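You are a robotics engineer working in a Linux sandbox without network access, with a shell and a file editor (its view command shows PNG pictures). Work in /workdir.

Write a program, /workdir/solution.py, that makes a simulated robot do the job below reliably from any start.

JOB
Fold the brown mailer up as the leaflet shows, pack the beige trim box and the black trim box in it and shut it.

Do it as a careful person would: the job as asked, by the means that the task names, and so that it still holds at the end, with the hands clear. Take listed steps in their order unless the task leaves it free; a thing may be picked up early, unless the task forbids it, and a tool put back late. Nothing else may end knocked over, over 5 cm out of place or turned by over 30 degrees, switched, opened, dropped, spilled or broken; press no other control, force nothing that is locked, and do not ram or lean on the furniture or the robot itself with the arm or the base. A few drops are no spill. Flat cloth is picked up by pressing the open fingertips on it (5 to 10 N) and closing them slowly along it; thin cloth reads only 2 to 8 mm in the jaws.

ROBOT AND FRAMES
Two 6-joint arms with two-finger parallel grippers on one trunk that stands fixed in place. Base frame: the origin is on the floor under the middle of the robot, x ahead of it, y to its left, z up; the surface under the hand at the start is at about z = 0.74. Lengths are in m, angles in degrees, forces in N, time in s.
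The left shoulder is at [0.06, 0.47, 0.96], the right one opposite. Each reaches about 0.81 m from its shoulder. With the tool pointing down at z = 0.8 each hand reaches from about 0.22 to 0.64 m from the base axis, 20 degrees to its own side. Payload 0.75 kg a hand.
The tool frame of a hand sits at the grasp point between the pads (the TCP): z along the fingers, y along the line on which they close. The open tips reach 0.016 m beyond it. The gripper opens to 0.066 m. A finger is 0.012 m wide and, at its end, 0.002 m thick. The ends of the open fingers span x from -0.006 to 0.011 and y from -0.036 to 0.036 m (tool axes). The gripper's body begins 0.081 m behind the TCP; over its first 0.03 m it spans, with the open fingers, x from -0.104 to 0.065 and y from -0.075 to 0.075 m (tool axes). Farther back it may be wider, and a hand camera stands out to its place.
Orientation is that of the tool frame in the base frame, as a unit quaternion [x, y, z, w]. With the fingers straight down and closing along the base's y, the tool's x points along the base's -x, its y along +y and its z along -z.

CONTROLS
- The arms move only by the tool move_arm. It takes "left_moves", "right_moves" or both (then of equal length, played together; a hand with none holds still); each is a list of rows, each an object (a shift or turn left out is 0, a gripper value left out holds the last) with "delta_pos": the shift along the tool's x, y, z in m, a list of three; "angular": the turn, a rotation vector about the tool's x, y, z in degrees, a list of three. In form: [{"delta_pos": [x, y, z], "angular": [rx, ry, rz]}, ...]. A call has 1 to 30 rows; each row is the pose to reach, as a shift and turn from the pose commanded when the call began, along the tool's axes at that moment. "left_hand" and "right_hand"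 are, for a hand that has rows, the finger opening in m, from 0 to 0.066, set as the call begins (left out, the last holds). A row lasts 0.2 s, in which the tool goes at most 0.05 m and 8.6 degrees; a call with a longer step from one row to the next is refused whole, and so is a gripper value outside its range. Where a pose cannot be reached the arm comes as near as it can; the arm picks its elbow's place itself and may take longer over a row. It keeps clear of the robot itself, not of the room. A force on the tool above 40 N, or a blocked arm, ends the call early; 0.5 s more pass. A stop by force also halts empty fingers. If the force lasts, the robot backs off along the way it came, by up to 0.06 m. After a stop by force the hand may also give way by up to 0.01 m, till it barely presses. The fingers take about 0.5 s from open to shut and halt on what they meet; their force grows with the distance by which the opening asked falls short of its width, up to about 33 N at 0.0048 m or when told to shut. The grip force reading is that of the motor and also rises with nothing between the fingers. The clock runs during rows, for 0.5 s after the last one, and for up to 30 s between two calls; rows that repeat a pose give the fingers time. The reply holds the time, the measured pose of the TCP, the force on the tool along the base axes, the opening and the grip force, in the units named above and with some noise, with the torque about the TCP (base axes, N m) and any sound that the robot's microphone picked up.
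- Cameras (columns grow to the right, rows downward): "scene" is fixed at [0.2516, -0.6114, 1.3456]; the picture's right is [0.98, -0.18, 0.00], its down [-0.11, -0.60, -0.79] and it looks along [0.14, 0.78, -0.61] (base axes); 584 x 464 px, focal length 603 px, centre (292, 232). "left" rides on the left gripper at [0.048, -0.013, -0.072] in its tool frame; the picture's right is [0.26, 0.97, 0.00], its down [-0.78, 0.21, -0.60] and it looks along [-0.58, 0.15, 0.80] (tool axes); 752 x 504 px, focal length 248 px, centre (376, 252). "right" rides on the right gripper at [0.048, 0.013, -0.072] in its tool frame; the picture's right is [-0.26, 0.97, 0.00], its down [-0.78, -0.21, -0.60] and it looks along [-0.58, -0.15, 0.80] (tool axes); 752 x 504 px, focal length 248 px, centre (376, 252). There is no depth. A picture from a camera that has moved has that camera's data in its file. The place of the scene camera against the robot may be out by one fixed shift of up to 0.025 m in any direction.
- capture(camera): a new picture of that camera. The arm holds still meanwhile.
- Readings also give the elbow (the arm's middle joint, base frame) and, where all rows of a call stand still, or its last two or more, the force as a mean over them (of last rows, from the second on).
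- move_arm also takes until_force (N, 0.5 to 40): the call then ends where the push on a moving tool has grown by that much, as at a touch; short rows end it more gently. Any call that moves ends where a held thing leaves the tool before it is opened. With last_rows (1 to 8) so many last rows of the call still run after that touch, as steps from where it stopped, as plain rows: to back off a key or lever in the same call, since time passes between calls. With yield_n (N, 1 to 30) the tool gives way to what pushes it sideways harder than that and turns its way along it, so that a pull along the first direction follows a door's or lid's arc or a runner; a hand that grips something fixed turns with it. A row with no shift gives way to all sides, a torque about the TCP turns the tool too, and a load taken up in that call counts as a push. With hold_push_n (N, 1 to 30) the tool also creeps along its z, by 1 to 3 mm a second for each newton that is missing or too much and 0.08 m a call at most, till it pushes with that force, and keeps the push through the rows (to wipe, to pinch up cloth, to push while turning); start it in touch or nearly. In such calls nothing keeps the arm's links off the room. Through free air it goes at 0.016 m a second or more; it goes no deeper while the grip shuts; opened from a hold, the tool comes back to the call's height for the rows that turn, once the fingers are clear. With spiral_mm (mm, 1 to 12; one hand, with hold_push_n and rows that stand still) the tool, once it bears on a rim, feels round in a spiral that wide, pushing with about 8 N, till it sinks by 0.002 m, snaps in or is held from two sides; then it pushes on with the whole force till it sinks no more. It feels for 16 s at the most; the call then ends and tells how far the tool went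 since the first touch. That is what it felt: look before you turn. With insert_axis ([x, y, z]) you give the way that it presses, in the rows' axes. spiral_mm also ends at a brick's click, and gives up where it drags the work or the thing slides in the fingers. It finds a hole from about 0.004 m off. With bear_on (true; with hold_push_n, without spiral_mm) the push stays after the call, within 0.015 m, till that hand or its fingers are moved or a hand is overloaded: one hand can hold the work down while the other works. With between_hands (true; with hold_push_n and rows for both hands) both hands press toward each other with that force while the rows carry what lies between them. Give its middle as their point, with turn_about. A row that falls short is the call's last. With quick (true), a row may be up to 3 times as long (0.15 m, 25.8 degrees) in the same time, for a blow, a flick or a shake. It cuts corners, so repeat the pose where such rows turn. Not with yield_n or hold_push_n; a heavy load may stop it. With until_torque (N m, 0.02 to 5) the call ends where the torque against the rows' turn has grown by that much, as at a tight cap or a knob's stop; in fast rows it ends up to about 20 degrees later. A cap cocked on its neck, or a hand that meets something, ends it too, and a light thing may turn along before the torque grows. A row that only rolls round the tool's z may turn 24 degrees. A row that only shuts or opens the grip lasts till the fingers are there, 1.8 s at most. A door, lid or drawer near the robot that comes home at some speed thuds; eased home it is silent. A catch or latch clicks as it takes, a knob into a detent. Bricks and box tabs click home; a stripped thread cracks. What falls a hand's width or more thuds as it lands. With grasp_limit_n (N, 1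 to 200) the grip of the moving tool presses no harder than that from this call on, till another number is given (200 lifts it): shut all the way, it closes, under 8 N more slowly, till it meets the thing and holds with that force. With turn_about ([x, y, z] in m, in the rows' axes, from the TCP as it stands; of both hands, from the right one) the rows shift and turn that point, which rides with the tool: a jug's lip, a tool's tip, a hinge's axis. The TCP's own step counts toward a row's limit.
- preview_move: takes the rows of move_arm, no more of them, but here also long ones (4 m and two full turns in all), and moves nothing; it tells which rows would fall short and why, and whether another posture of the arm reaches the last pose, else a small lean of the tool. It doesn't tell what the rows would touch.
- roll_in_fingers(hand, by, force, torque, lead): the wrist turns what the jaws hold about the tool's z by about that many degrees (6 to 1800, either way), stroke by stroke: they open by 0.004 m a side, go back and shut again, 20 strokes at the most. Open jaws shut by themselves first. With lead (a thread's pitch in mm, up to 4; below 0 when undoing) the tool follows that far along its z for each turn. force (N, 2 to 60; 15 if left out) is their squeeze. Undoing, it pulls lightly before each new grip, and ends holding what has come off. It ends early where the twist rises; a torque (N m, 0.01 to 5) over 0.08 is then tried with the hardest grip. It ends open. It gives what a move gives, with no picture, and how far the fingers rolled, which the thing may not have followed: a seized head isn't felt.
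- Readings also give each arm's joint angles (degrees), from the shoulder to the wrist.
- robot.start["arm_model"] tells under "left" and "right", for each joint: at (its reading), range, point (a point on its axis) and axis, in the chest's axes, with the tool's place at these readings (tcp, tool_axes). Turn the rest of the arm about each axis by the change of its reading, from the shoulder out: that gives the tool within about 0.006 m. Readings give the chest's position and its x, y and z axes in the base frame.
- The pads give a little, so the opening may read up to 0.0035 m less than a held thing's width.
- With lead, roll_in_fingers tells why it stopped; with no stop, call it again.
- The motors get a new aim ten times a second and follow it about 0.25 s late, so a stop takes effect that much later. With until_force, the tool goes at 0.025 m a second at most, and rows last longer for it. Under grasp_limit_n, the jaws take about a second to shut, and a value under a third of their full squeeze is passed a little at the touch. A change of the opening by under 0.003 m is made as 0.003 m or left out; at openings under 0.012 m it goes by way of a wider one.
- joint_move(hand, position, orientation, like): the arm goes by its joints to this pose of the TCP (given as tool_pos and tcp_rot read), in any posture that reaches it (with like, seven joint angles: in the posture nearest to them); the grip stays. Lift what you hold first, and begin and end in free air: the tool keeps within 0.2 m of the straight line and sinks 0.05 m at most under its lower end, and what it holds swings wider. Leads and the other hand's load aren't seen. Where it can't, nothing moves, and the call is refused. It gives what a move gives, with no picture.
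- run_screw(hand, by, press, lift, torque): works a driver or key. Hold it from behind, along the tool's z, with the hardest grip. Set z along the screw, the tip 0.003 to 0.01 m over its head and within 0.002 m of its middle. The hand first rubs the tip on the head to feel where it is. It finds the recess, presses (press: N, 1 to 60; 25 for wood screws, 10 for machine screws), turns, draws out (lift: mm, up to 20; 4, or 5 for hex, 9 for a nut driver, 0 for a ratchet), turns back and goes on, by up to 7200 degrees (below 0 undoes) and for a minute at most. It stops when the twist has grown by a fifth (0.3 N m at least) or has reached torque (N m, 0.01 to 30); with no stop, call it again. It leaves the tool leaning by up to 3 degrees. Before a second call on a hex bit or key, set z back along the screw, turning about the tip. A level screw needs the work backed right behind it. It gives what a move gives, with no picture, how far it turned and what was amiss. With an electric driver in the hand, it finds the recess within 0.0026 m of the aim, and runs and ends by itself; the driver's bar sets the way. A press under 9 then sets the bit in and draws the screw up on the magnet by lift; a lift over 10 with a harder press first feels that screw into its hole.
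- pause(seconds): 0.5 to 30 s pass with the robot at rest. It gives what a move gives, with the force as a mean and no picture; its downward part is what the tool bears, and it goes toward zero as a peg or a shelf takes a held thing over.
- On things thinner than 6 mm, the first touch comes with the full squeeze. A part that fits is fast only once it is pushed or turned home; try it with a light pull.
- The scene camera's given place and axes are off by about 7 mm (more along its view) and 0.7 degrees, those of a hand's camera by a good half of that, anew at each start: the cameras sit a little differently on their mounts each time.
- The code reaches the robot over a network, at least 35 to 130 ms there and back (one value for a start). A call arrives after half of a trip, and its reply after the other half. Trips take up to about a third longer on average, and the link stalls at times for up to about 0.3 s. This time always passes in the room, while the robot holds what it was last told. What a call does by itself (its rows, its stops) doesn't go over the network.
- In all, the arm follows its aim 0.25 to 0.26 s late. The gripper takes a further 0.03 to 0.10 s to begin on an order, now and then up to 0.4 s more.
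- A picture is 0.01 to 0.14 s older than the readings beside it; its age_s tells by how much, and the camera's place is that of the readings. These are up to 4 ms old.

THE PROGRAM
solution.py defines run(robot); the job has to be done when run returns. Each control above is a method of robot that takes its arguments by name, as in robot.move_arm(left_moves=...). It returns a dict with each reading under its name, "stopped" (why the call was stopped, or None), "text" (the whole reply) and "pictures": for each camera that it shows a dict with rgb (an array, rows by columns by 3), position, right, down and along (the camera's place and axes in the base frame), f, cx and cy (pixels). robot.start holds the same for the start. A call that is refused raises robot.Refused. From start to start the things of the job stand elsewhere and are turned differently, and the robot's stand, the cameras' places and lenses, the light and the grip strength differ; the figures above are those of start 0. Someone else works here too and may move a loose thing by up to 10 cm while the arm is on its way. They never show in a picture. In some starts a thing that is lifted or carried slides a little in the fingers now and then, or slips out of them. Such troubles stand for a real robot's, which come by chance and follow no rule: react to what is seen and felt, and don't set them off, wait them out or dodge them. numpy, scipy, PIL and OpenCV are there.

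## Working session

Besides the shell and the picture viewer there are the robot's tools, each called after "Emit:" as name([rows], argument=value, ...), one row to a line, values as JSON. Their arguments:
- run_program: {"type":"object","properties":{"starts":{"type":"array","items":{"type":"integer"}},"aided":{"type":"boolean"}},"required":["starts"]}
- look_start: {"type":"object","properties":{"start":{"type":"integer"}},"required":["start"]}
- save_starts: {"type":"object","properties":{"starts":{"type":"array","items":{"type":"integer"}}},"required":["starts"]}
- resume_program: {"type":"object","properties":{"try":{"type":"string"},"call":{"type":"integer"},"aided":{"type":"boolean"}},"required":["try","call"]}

Start 0 reads:
t: 0.0
left_tool_pos: [0.4144, 0.2215, 0.9918]
left_tcp_rot: [0.002, 1.0, 0.007, -0.01]
left_wrist_force: [-0.2, -0.3, 0.0]
left_torque: [0.01, -0.02, 0.01]
left_opening: 0.0659
left_gripper_force: 0.0
left_joint angles: [35.0, 16.1, 0.0, 81.7, 0.0, 83.7, 34.8]
left_elbow: [0.1749, 0.389, 1.2322]
right_tool_pos: [0.3231, -0.1431, 1.0545]
right_tcp_rot: [-0.002, 1.0, -0.009, -0.005]
right_wrist_force: [0.0, 1.1, 0.2]
right_torque: [-0.05, -0.03, 0.0]
right_opening: 0.0659
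right_gripper_force: 0.0
right_joint angles: [51.2, 12.7, 0.0, 74.4, -0.1, 94.0, 50.9]
right_elbow: [0.138, -0.3731, 1.2401]
chest position: [0.0, -0.0, 0.96]
chest axes: [[1.0, -0.0002, 0.0], [0.0002, 1.0, 0.0], [0.0, 0.0, 1.0]]
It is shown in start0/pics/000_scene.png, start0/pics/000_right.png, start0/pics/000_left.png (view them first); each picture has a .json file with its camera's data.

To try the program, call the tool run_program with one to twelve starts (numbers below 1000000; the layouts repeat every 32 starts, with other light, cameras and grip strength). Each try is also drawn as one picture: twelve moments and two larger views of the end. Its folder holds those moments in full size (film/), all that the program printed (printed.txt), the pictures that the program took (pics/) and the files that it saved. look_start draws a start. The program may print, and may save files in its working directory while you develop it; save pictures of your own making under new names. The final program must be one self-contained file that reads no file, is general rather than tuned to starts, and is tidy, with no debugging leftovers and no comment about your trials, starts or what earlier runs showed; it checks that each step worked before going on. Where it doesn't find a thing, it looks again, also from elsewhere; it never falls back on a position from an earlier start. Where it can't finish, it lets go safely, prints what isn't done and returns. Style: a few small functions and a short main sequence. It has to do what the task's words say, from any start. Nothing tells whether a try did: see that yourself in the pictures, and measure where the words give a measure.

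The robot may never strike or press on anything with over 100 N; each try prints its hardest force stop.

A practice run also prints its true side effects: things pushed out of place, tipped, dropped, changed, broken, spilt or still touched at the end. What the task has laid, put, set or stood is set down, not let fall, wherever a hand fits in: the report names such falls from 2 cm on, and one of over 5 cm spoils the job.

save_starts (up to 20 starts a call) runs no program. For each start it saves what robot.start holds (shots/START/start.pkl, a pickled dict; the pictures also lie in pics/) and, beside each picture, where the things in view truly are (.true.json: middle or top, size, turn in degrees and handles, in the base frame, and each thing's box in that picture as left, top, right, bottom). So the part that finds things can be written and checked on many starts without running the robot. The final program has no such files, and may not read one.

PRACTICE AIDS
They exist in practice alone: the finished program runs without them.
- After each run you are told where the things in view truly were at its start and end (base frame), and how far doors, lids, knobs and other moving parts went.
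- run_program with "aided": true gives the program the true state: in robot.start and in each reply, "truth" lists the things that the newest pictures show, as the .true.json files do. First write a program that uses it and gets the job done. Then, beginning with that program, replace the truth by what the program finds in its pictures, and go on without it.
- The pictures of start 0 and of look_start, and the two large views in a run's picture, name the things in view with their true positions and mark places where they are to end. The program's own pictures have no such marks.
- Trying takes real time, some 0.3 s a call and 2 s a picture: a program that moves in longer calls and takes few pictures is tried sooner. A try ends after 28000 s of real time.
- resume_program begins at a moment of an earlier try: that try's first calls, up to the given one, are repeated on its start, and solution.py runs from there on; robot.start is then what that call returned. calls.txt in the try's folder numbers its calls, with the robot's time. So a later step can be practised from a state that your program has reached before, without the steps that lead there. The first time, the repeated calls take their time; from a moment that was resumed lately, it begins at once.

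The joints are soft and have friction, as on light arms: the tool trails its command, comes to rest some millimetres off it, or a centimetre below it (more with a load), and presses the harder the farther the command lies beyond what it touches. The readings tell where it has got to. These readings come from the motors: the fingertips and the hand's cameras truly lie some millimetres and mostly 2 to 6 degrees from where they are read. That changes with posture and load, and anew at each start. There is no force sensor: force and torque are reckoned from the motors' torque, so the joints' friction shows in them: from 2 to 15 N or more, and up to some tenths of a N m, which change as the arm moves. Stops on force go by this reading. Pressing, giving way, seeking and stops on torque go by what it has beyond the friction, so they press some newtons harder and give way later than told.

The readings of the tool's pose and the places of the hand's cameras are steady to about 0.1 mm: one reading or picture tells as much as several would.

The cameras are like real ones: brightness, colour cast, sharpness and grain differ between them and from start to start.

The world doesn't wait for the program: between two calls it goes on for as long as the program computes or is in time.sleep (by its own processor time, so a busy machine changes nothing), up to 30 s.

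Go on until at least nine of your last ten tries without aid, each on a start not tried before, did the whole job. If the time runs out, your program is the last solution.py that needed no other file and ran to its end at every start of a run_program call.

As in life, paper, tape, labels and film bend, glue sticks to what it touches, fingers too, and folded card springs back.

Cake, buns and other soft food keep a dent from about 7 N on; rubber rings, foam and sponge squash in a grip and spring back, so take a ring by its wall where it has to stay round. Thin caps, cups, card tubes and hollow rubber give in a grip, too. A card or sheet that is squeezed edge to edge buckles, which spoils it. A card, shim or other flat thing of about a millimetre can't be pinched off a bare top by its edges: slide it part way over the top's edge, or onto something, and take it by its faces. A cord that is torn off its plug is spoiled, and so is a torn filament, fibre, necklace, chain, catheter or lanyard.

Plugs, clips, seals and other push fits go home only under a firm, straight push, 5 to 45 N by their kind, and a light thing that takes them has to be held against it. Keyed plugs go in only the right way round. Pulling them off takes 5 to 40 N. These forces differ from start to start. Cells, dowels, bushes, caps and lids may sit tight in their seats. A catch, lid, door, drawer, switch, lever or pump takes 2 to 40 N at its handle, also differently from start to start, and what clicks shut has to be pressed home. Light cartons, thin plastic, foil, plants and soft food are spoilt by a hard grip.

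```bash
cd /workdir; ls -laR . | head -50; cat start0/pics/*.json; nproc; free -g; python3 -V
```

```text
.:
total 16
drwxr-xr-x  4 agent agent 4096 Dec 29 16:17 .
drwxr-xr-x 22 root  root  4096 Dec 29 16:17 ..
drwxr-xr-x  2 agent agent 4096 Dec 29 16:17 pics
drwxr-xr-x  3 agent agent 4096 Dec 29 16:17 start0

./pics:
total 8
drwxr-xr-x 2 agent agent 4096 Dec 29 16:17 .
drwxr-xr-x 4 agent agent 4096 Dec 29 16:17 ..

./start0:
total 12
drwxr-xr-x 3 agent agent 4096 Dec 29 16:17 .
drwxr-xr-x 4 agent agent 4096 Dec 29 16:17 ..
drwxr-xr-x 2 agent agent 4096 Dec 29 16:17 pics

./start0/pics:
total 1456
drwxr-xr-x 2 agent agent   4096 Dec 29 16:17 .
drwxr-xr-x 3 agent agent   4096 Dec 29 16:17 ..
-rw-r--r-- 1 agent agent    196 Jan  1  1970 000_left.json
-rw-r--r-- 1 agent agent 502014 Jan  1  1970 000_left.png
-rw-r--r-- 1 agent agent    199 Jan  1  1970 000_right.json
-rw-r--r-- 1 agent agent 505342 Jan  1  1970 000_right.png
-rw-r--r-- 1 agent agent    198 Jan  1  1970 000_scene.json
-rw-r--r-- 1 agent agent 454871 Jan  1  1970 000_scene.png
{"position": [0.3675, 0.2074, 1.0652], "right": [-0.252, 0.9675, 0.0177], "down": [0.7858, 0.194, 0.5871], "along": [0.5647, 0.1619, -0.8093], "f": 247.8, "cx": 376.0, "cy": 252.0, "age_s": 0.027}{"position": [0.2762, -0.1291, 1.128], "right": [0.252, 0.9676, -0.0182], "down": [0.7817, -0.1924, 0.5932], "along": [0.5706, -0.1637, -0.8048], "f": 247.8, "cx": 376.0, "cy": 252.0, "age_s": 0.017}{"position": [0.2516, -0.6114, 1.3456], "right": [0.984, -0.1782, 0.0], "down": [-0.1083, -0.5978, -0.7943], "along": [0.1416, 0.7816, -0.6075], "f": 602.7, "cx": 292.0, "cy": 232.0, "age_s": 0.067}2
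               total        used        free      shared  buff/cache   available
Mem:               3           0           3           0           0           3
Swap:              0           0           0
Python 3.13.15
```

View /workdir/start0/pics/000_scene.png

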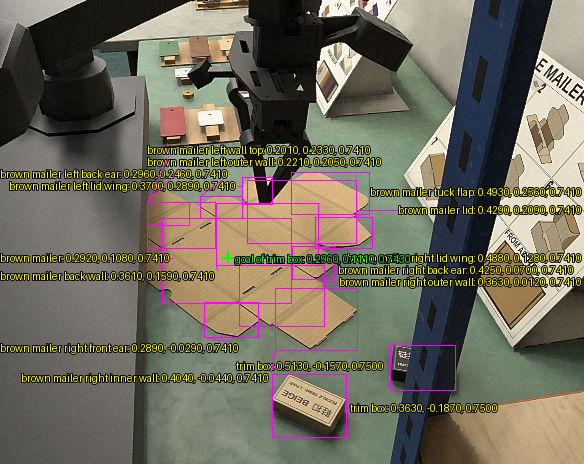

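View /workdir/start0/pics/000_left.png

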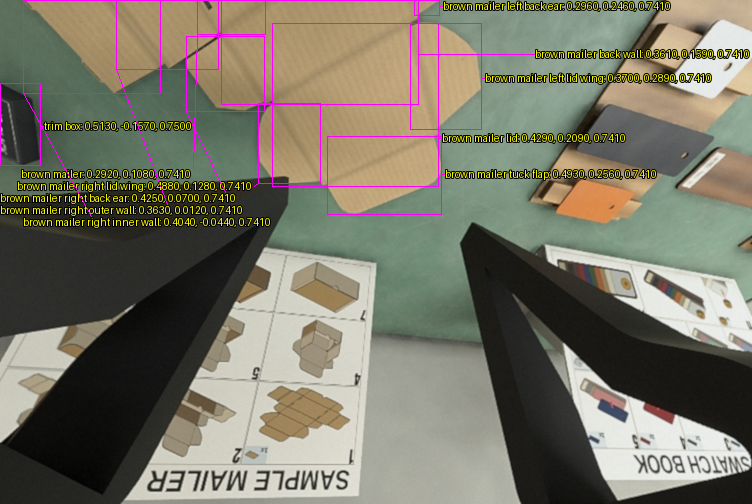

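View /workdir/start0/pics/000_right.png

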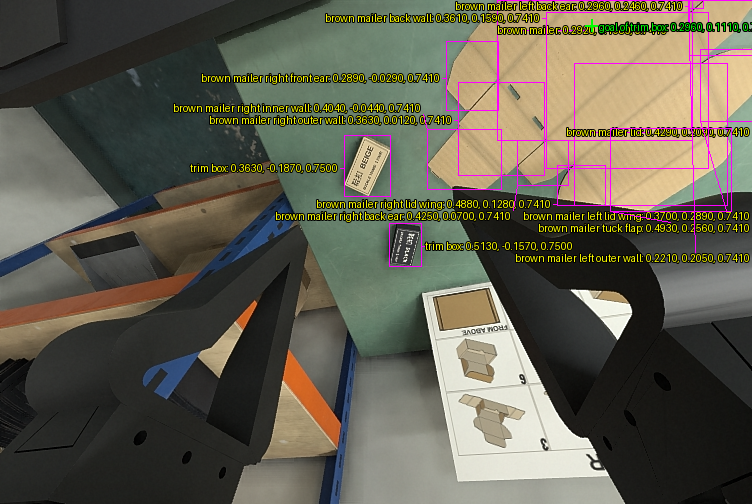

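Emit:
save_starts(starts=[0,1,2,3,4,5,6,7,8,9,10,11,12,13,14,15])

```text
shots/0: start.pkl, pics/000_scene.true.json, pics/000_right.true.json, pics/000_left.true.json
shots/1: start.pkl, pics/000_scene.true.json, pics/000_right.true.json, pics/000_left.true.json
shots/2: start.pkl, pics/000_scene.true.json, pics/000_right.true.json, pics/000_left.true.json
shots/3: start.pkl, pics/000_scene.true.json, pics/000_right.true.json, pics/000_left.true.json
shots/4: start.pkl, pics/000_scene.true.json, pics/000_right.true.json, pics/000_left.true.json
shots/5: start.pkl, pics/000_scene.true.json, pics/000_right.true.json, pics/000_left.true.json
shots/6: start.pkl, pics/000_scene.true.json, pics/000_right.true.json, pics/000_left.true.json
shots/7: start.pkl, pics/000_scene.true.json, pics/000_right.true.json, pics/000_left.true.json
shots/8: start.pkl, pics/000_scene.true.json, pics/000_right.true.json, pics/000_left.true.json
shots/9: start.pkl, pics/000_scene.true.json, pics/000_right.true.json, pics/000_left.true.json
shots/10: start.pkl, pics/000_scene.true.json, pics/000_right.true.json, pics/000_left.true.json
shots/11: start.pkl, pics/000_scene.true.json, pics/000_right.true.json, pics/000_left.true.json
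shots/12: start.pkl, pics/000_scene.true.json, pics/000_right.true.json, pics/000_left.true.json
shots/13: start.pkl, pics/000_scene.true.json, pics/000_right.true.json, pics/000_left.true.json
shots/14: start.pkl, pics/000_scene.true.json, pics/000_right.true.json, pics/000_left.true.json
shots/15: start.pkl, pics/000_scene.true.json, pics/000_right.true.json, pics/000_left.true.json
```

```bash
cd /workdir; ls -R shots | head -40; cat shots/0/pics/*scene*.true.json
```

```text
shots:
0
1
10
11
12
13
14
15
2
3
4
5
6
7
8
9

shots/0:
pics
start.pkl

shots/0/pics:
000_left.json
000_left.png
000_left.true.json
000_right.json
000_right.png
000_right.true.json
000_scene.json
000_scene.png
000_scene.true.json

shots/1:
pics
start.pkl

shots/1/pics:
000_left.json
000_left.png
{"time_s": 0.0, "things": [{"name": "brown mailer", "centre": [0.292, 0.108, 0.741], "size": [0.176, 0.108, 0.003], "yaw": -54.0, "tilt": 0, "foot_top_z": [0.74, 0.743], "box": [162, 218, 291, 303]}, {"name": "trim box", "centre": [0.363, -0.187, 0.75], "size": [0.076, 0.042, 0.02], "yaw": 141.0, "tilt": 0, "foot_top_z": [0.74, 0.76], "box": [272, 374, 346, 437]}, {"name": "brown mailer inside", "top": [0.296, 0.111, 0.743], "size": [0.132, 0.081], "yaw": -54.0}, {"name": "trim box", "centre": [0.513, -0.157, 0.75], "size": [0.076, 0.042, 0.02], "yaw": -22.0, "tilt": 0, "foot_top_z": [0.74, 0.76], "box": [390, 345, 455, 390]}, {"name": "brown mailer lid", "centre": [0.429, 0.209, 0.741], "moves": "turns", "axis": [0.59, -0.81, 0.0], "pivot": [0.387, 0.178, 0.741], "now": -0.0, "shut_open": [90.0, 0.0], "box": [247, 180, 356, 243]}, {"name": "brown mailer back wall", "centre": [0.361, 0.159, 0.741], "moves": "turns", "axis": [0.59, -0.81, 0.0], "pivot": [0.336, 0.14, 0.741], "now": -0.0, "shut_open": [90.0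, 0.0], "box": [216, 203, 318, 265]}, {"name": "brown mailer left lid wing", "centre": [0.37, 0.289, 0.741], "handles": [[0.365, 0.314, 0.741]], "moves": "turns", "axis": [0.81, 0.59, 0.0], "pivot": [0.382, 0.27, 0.741], "now": 0.0, "shut_open": [90.0, 0.0], "box": [242, 177, 272, 204]}, {"name": "brown mailer tuck flap", "centre": [0.493, 0.256, 0.741], "handles": [[0.51, 0.268, 0.741]], "moves": "turns", "axis": [0.59, -0.81, 0.0], "pivot": [0.471, 0.239, 0.741], "now": -0.0, "shut_open": [90.0, 0.0], "box": [291, 172, 369, 214]}, {"name": "brown mailer right lid wing", "centre": [0.488, 0.128, 0.741], "handles": [[0.51, 0.116, 0.741]], "moves": "turns", "axis": [-0.81, -0.59, 0.0], "pivot": [0.473, 0.146, 0.741], "now": 0.0, "shut_open": [90.0, 0.0], "box": [315, 217, 372, 248]}, {"name": "brown mailer left back ear", "centre": [0.296, 0.246, 0.741], "handles": [[0.282, 0.258, 0.741]], "moves": "turns", "axis": [0.81, 0.59, 0.0], "pivot": [0.311, 0.228, 0.741], "now": 0.0, "shut_open": [90.0, 0.0], "box": [200, 196, 242, 218]}, {"name": "brown mailer right back ear", "centre": [0.425, 0.07, 0.741], "handles": [[0.432, 0.054, 0.741]], "moves": "turns", "axis": [-0.81, -0.59, 0.0], "pivot": [0.412, 0.091, 0.741], "now": 0.0, "shut_open": [90.0, 0.0], "box": [292, 246, 334, 279]}, {"name": "brown mailer left outer wall", "centre": [0.221, 0.205, 0.741], "moves": "turns", "axis": [0.81, 0.59, 0.0], "pivot": [0.24, 0.179, 0.741], "now": -0.0, "shut_open": [90.0, 0.0], "box": [147, 202, 215, 248]}, {"name": "brown mailer right outer wall", "centre": [0.363, 0.012, 0.741], "moves": "turns", "axis": [-0.81, -0.59, 0.0], "pivot": [0.345, 0.037, 0.741], "now": -0.0, "shut_open": [90.0, 0.0], "box": [239, 265, 324, 326]}, {"name": "brown mailer left wall top", "centre": [0.201,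 0.233, 0.741], "moves": "turns", "axis": [0.81, 0.59, 0.0], "pivot": [0.203, 0.23, 0.741], "now": 0.0, "shut_open": [90.0, 0.0], "box": [147, 202, 189, 225]}, {"name": "brown mailer right front ear", "centre": [0.289, -0.029, 0.741], "handles": [[0.303, -0.042, 0.741]], "moves": "turns", "axis": [-0.81, -0.59, 0.0], "pivot": [0.273, -0.011, 0.741], "now": -0.0, "shut_open": [90.0, 0.0], "box": [204, 302, 258, 337]}, {"name": "brown mailer right inner wall", "centre": [0.404, -0.044, 0.741], "handles": [[0.418, -0.063, 0.741]], "moves": "turns", "axis": [-0.81, -0.59, 0.0], "pivot": [0.386, -0.019, 0.741], "now": 0.0, "shut_open": [90.0, 0.0], "box": [275, 288, 357, 350]}]}
```

```bash
cd /workdir; python3 -c "
import pickle,json
s=pickle.load(open('shots/0/start.pkl','rb'))
for k,v in s.items():
    if k=='pictures':
        print({c:list(p.keys()) for c,p in v.items()})
    else: print(k,v)
for i in range(16):
    T={}
    bx=[]
    for c in ['scene','left','right']:
        for t in json.load(open(f'shots/{i}/pics/000_{c}.true.json'))['things']:
            if t['name']=='trim box':
                if t['centre'] not in [b[0] for b in bx]: bx.append((t['centre'],t['yaw'],t['size']))
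            T[t['name']]=t
    m=T['brown mailer']
    print(i,m['centre'],m['size'],m['yaw'],T['brown mailer inside']['size'],bx, [k for k in T if 'mailer' not in k and k!='trim box'])
"
python3 - <<'E'
from PIL import Image
ims=[Image.open(f'/workdir/shots/{i}/pics/000_scene.png') for i in range(12)]
W,H=ims[0].size
o=Image.new('RGB',(W*3,H*4))
for i,im in enumerate(ims): o.paste(im,((i%3)*W,(i//3)*H))
o.save('/workdir/pics/m.png')
E
```

```text
stopped None
text t: 0.0
left_tool_pos: [0.4144, 0.2215, 0.9918]
left_tcp_rot: [0.002, 1.0, 0.007, -0.01]
left_wrist_force: [-0.2, -0.3, 0.0]
left_torque: [0.01, -0.02, 0.01]
left_opening: 0.0659
left_gripper_force: 0.0
left_joint angles: [35.0, 16.1, 0.0, 81.7, 0.0, 83.7, 34.8]
left_elbow: [0.1749, 0.389, 1.2322]
right_tool_pos: [0.3231, -0.1431, 1.0545]
right_tcp_rot: [-0.002, 1.0, -0.009, -0.005]
right_wrist_force: [0.0, 1.1, 0.2]
right_torque: [-0.05, -0.03, 0.0]
right_opening: 0.0659
right_gripper_force: 0.0
right_joint angles: [51.2, 12.7, 0.0, 74.4, -0.1, 94.0, 50.9]
right_elbow: [0.138, -0.3731, 1.2401]
chest position: [0.0, -0.0, 0.96]
chest axes: [[1.0, -0.0002, 0.0], [0.0002, 1.0, 0.0], [0.0, 0.0, 1.0]]
t 0.0
left_tool_pos [0.4144, 0.2215, 0.9918]
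left_tcp_rot [0.002, 1.0, 0.007, -0.01]
left_wrist_force [-0.2, -0.3, 0.0]
left_torque [0.01, -0.02, 0.01]
left_opening 0.0659
left_gripper_force 0.0
left_joint angles [35.0, 16.1, 0.0, 81.7, 0.0, 83.7, 34.8]
left_elbow [0.1749, 0.389, 1.2322]
right_tool_pos [0.3231, -0.1431, 1.0545]
right_tcp_rot [-0.002, 1.0, -0.009, -0.005]
right_wrist_force [0.0, 1.1, 0.2]
right_torque [-0.05, -0.03, 0.0]
right_opening 0.0659
right_gripper_force 0.0
right_joint angles [51.2, 12.7, 0.0, 74.4, -0.1, 94.0, 50.9]
right_elbow [0.138, -0.3731, 1.2401]
chest position [0.0, -0.0, 0.96]
chest axes [[1.0, -0.0002, 0.0], [0.0002, 1.0, 0.0], [0.0, 0.0, 1.0]]
{'scene': ['position', 'right', 'down', 'along', 'f', 'cx', 'cy', 'age_s', 'rgb'], 'right': ['position', 'right', 'down', 'along', 'f', 'cx', 'cy', 'age_s', 'rgb'], 'left': ['position', 'right', 'down', 'along', 'f', 'cx', 'cy', 'age_s', 'rgb']}
arm_model {'left': {'at': [35.04, 16.05, 0.0, 81.65, 0.0, 83.65, 34.79], 'range': [[-175.0, 175.0], [-104.0, 70.0], [0.0, 0.0], [2.0, 178.0], [-175.0, 175.0], [-105.0, 126.0], [-175.0, 175.0]], 'point': [[0.06, 0.47, -0.0481], [0.06, 0.47, 0.0], [0.06, 0.47, 0.0], [0.1748, 0.3895, 0.2718], [0.337, 0.2757, 0.245], [0.4182, 0.2188, 0.2316], [0.4162, 0.2203, 0.1269]], 'axis': [[0.0, 0.0, -1.0], [0.5742, 0.8187, 0.0], [0.0, 0.0, 0.0], [0.5742, 0.8187, 0.0], [-0.8114, 0.569, 0.134], [0.5742, 0.8187, 0.0001], [0.0193, -0.0136, 0.9997]], 'slides': [False, False, False, False, False, False, False], 'tcp': [0.4144, 0.2215, 0.0319], 'tool_axes': [[-0.9998, 0.0035, 0.0186], [0.0037, 0.9999, 0.0136], [-0.0185, 0.0136, -0.9997]]}, 'right': {'at': [51.24, 12.72, 0.0, 74.44, -0.11, 94.01, 50.93], 'range': [[-175.0, 175.0], [-104.0, 70.0], [0.0, 0.0], [2.0, 178.0], [-175.0, 175.0], [-105.0, 126.0], [-175.0, 175.0]],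 'point': [[0.06, -0.47, -0.048], [0.06, -0.47, 0.0], [0.06, -0.47, 0.0], [0.1377, -0.3732, 0.2795], [0.2628, -0.2174, 0.2894], [0.3253, -0.1396, 0.2944], [0.3241, -0.1414, 0.1897]], 'axis': [[0.0, 0.0, 1.0], [-0.7798, 0.6261, 0.0], [0.0, 0.0, 0.0], [-0.7798, 0.6261, 0.0], [0.6253, 0.7788, 0.0495], [-0.7797, 0.6262, -0.0019], [-0.0114, -0.0172, -0.9998]], 'slides': [False, False, False, False, False, False, False], 'tcp': [0.3231, -0.143, 0.0947], 'tool_axes': [[-0.9999, -0.0043, 0.0106], [-0.0045, 0.9998, -0.0172], [-0.0106, -0.0172, -0.9998]]}}
0 [0.292, 0.108, 0.741] [0.176, 0.108, 0.003] -54.0 [0.132, 0.081] [([0.363, -0.187, 0.75], 141.0, [0.076, 0.042, 0.02]), ([0.513, -0.157, 0.75], -22.0, [0.076, 0.042, 0.02])] []
1 [0.408, 0.197, 0.741] [0.176, 0.108, 0.003] -64.0 [0.132, 0.081] [([0.273, -0.027, 0.75], 86.0, [0.076, 0.042, 0.02]), ([0.45, -0.159, 0.75], 84.0, [0.076, 0.042, 0.02])] []
2 [0.251, 0.039, 0.741] [0.176, 0.108, 0.003] -76.0 [0.132, 0.081] [([0.553, -0.153, 0.75], 59.0, [0.076, 0.042, 0.02]), ([0.429, -0.139, 0.75], -111.0, [0.076, 0.042, 0.02])] []
3 [0.311, 0.169, 0.741] [0.176, 0.108, 0.003] -79.0 [0.132, 0.081] [([0.324, -0.138, 0.75], 88.0, [0.076, 0.042, 0.02]), ([0.571, -0.009, 0.75], 165.0, [0.076, 0.042, 0.02])] []
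4 [0.288, 0.056, 0.741] [0.176, 0.108, 0.003] -59.0 [0.132, 0.081] [([0.534, -0.176, 0.75], 15.0, [0.076, 0.042, 0.02]), ([0.293, -0.234, 0.75], 121.0, [0.076, 0.042, 0.02])] []
5 [0.348, 0.153, 0.741] [0.176, 0.108, 0.003] -80.0 [0.132, 0.081] [([0.457, -0.207, 0.75], 89.0, [0.076, 0.042, 0.02]), ([0.517, -0.063, 0.75], 147.0, [0.076, 0.042, 0.02])] []
6 [0.332, 0.098, 0.741] [0.176, 0.108, 0.003] -100.0 [0.132, 0.081] [([0.41, -0.209, 0.75], 123.0, [0.076, 0.042, 0.02]), ([0.511, -0.203, 0.75], 163.0, [0.076, 0.042, 0.02])] []
7 [0.318, 0.105, 0.741] [0.176, 0.108, 0.003] -125.0 [0.132, 0.081] [([0.284, -0.199, 0.75], -11.0, [0.076, 0.042, 0.02]), ([0.384, -0.236, 0.75], 145.0, [0.076, 0.042, 0.02])] ['medium strap bundle']
8 [0.422, 0.2, 0.741] [0.176, 0.108, 0.003] -85.0 [0.132, 0.081] [([0.629, -0.15, 0.75], -124.0, [0.076, 0.042, 0.02]), ([0.507, -0.065, 0.75], 72.0, [0.076, 0.042, 0.02])] ['medium strap bundle']
9 [0.322, 0.083, 0.741] [0.176, 0.108, 0.003] -81.0 [0.132, 0.081] [([0.277, -0.19, 0.75], -19.0, [0.076, 0.042, 0.02]), ([0.493, -0.132, 0.75], -99.0, [0.076, 0.042, 0.02])] []
10 [0.282, 0.125, 0.741] [0.176, 0.108, 0.003] -121.0 [0.132, 0.081] [([0.501, -0.251, 0.75], 128.0, [0.076, 0.042, 0.02]), ([0.342, -0.176, 0.75], 48.0, [0.076, 0.042, 0.02])] ['medium strap bundle']
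11 [0.296, 0.089, 0.741] [0.176, 0.108, 0.003] -114.0 [0.132, 0.081] [([0.347, -0.278, 0.75], -159.0, [0.076, 0.042, 0.02]), ([0.344, -0.18, 0.75], 18.0, [0.076, 0.042, 0.02])] []
12 [0.338, 0.08, 0.741] [0.176, 0.108, 0.003] -84.0 [0.132, 0.081] [([0.431, -0.259, 0.75], 145.0, [0.076, 0.042, 0.02]), ([0.541, -0.118, 0.75], 164.0, [0.076, 0.042, 0.02])] []
13 [0.311, 0.225, 0.741] [0.176, 0.108, 0.003] -110.0 [0.132, 0.081] [([0.379, -0.127, 0.75], -168.0, [0.076, 0.042, 0.02]), ([0.517, -0.083, 0.75], 145.0, [0.076, 0.042, 0.02])] []
14 [0.362, 0.132, 0.741] [0.176, 0.108, 0.003] -70.0 [0.132, 0.081] [([0.346, -0.213, 0.75], 75.0, [0.076, 0.042, 0.02]), ([0.439, -0.205, 0.75], -1.0, [0.076, 0.042, 0.02])] []
15 [0.331, 0.123, 0.741] [0.176, 0.108, 0.003] -84.0 [0.132, 0.081] [([0.568, -0.108, 0.75], -69.0, [0.076, 0.042, 0.02]), ([0.523, -0.224, 0.75], 166.0, [0.076, 0.042, 0.02])] []
```

View /workdir/pics/m.png

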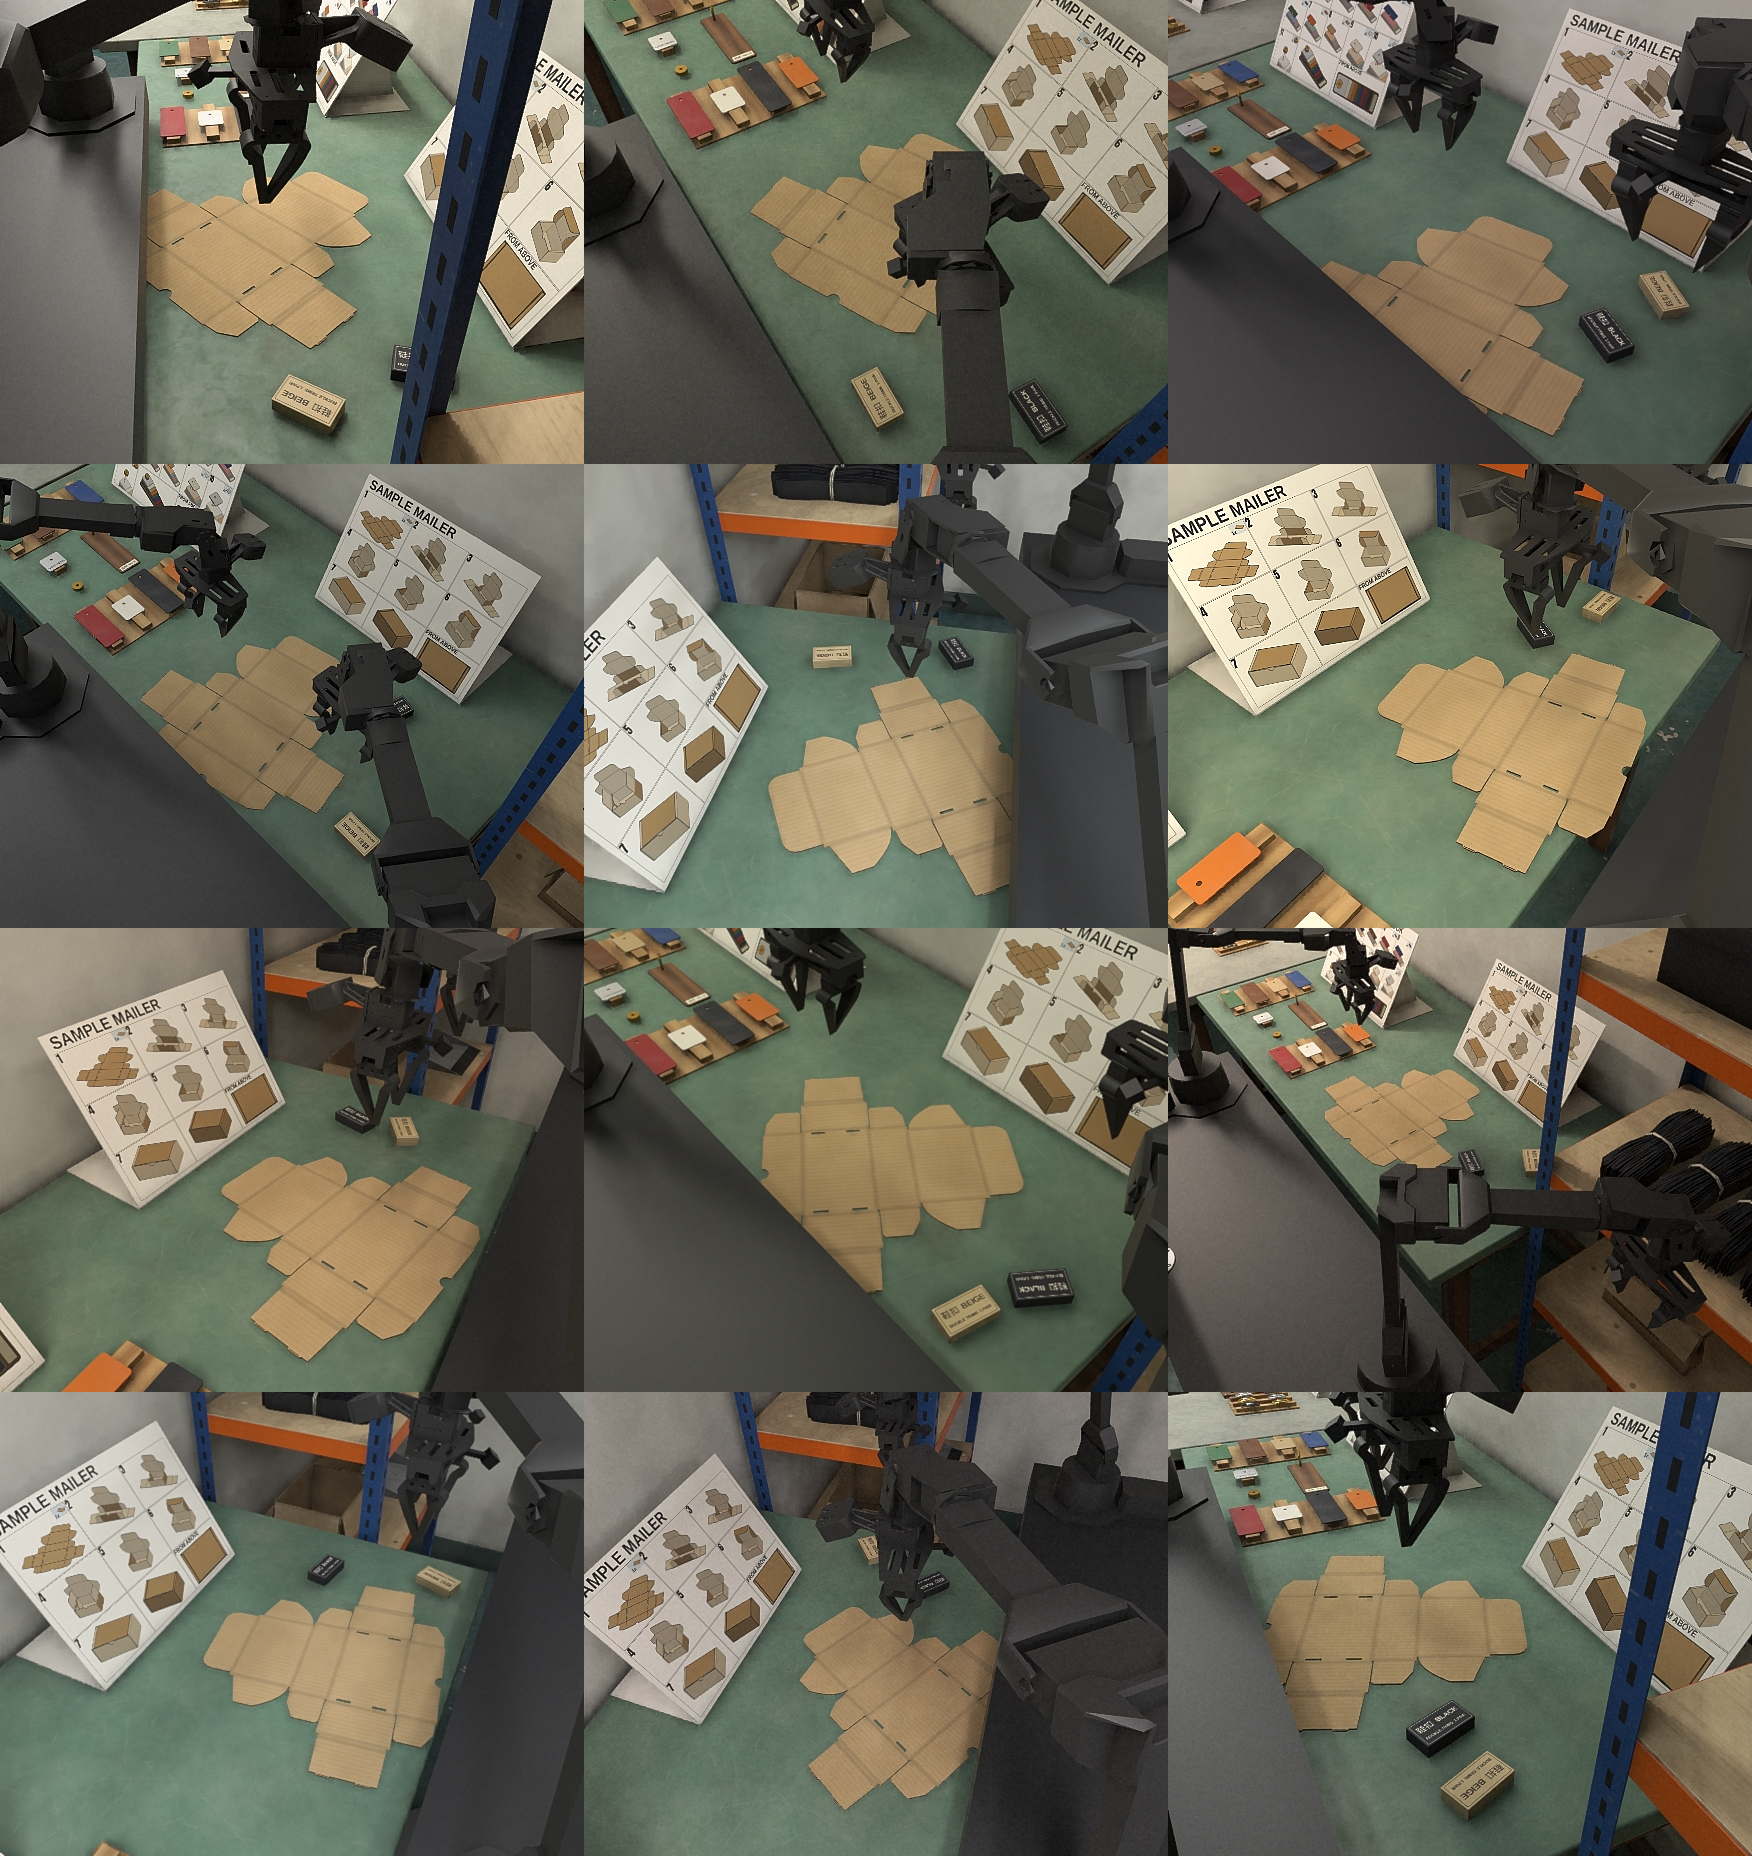

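Emit:
save_starts(starts=[16,17,18,19,20,21,22,23,24,25,26,27,28,29,30,31])

```text
shots/16: start.pkl, pics/000_scene.true.json, pics/000_right.true.json, pics/000_left.true.json
shots/17: start.pkl, pics/000_scene.true.json, pics/000_right.true.json, pics/000_left.true.json
shots/18: start.pkl, pics/000_scene.true.json, pics/000_right.true.json, pics/000_left.true.json
shots/19: start.pkl, pics/000_scene.true.json, pics/000_right.true.json, pics/000_left.true.json
shots/20: start.pkl, pics/000_scene.true.json, pics/000_right.true.json, pics/000_left.true.json
shots/21: start.pkl, pics/000_scene.true.json, pics/000_right.true.json, pics/000_left.true.json
shots/22: start.pkl, pics/000_scene.true.json, pics/000_right.true.json, pics/000_left.true.json
shots/23: start.pkl, pics/000_scene.true.json, pics/000_right.true.json, pics/000_left.true.json
shots/24: start.pkl, pics/000_scene.true.json, pics/000_right.true.json, pics/000_left.true.json
shots/25: start.pkl, pics/000_scene.true.json, pics/000_right.true.json, pics/000_left.true.json
shots/26: start.pkl, pics/000_scene.true.json, pics/000_right.true.json, pics/000_left.true.json
shots/27: start.pkl, pics/000_scene.true.json, pics/000_right.true.json, pics/000_left.true.json
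shots/28: start.pkl, pics/000_scene.true.json, pics/000_right.true.json, pics/000_left.true.json
shots/29: start.pkl, pics/000_scene.true.json, pics/000_right.true.json, pics/000_left.true.json
shots/30: start.pkl, pics/000_scene.true.json, pics/000_right.true.json, pics/000_left.true.json
shots/31: start.pkl, pics/000_scene.true.json, pics/000_right.true.json, pics/000_left.true.json
```

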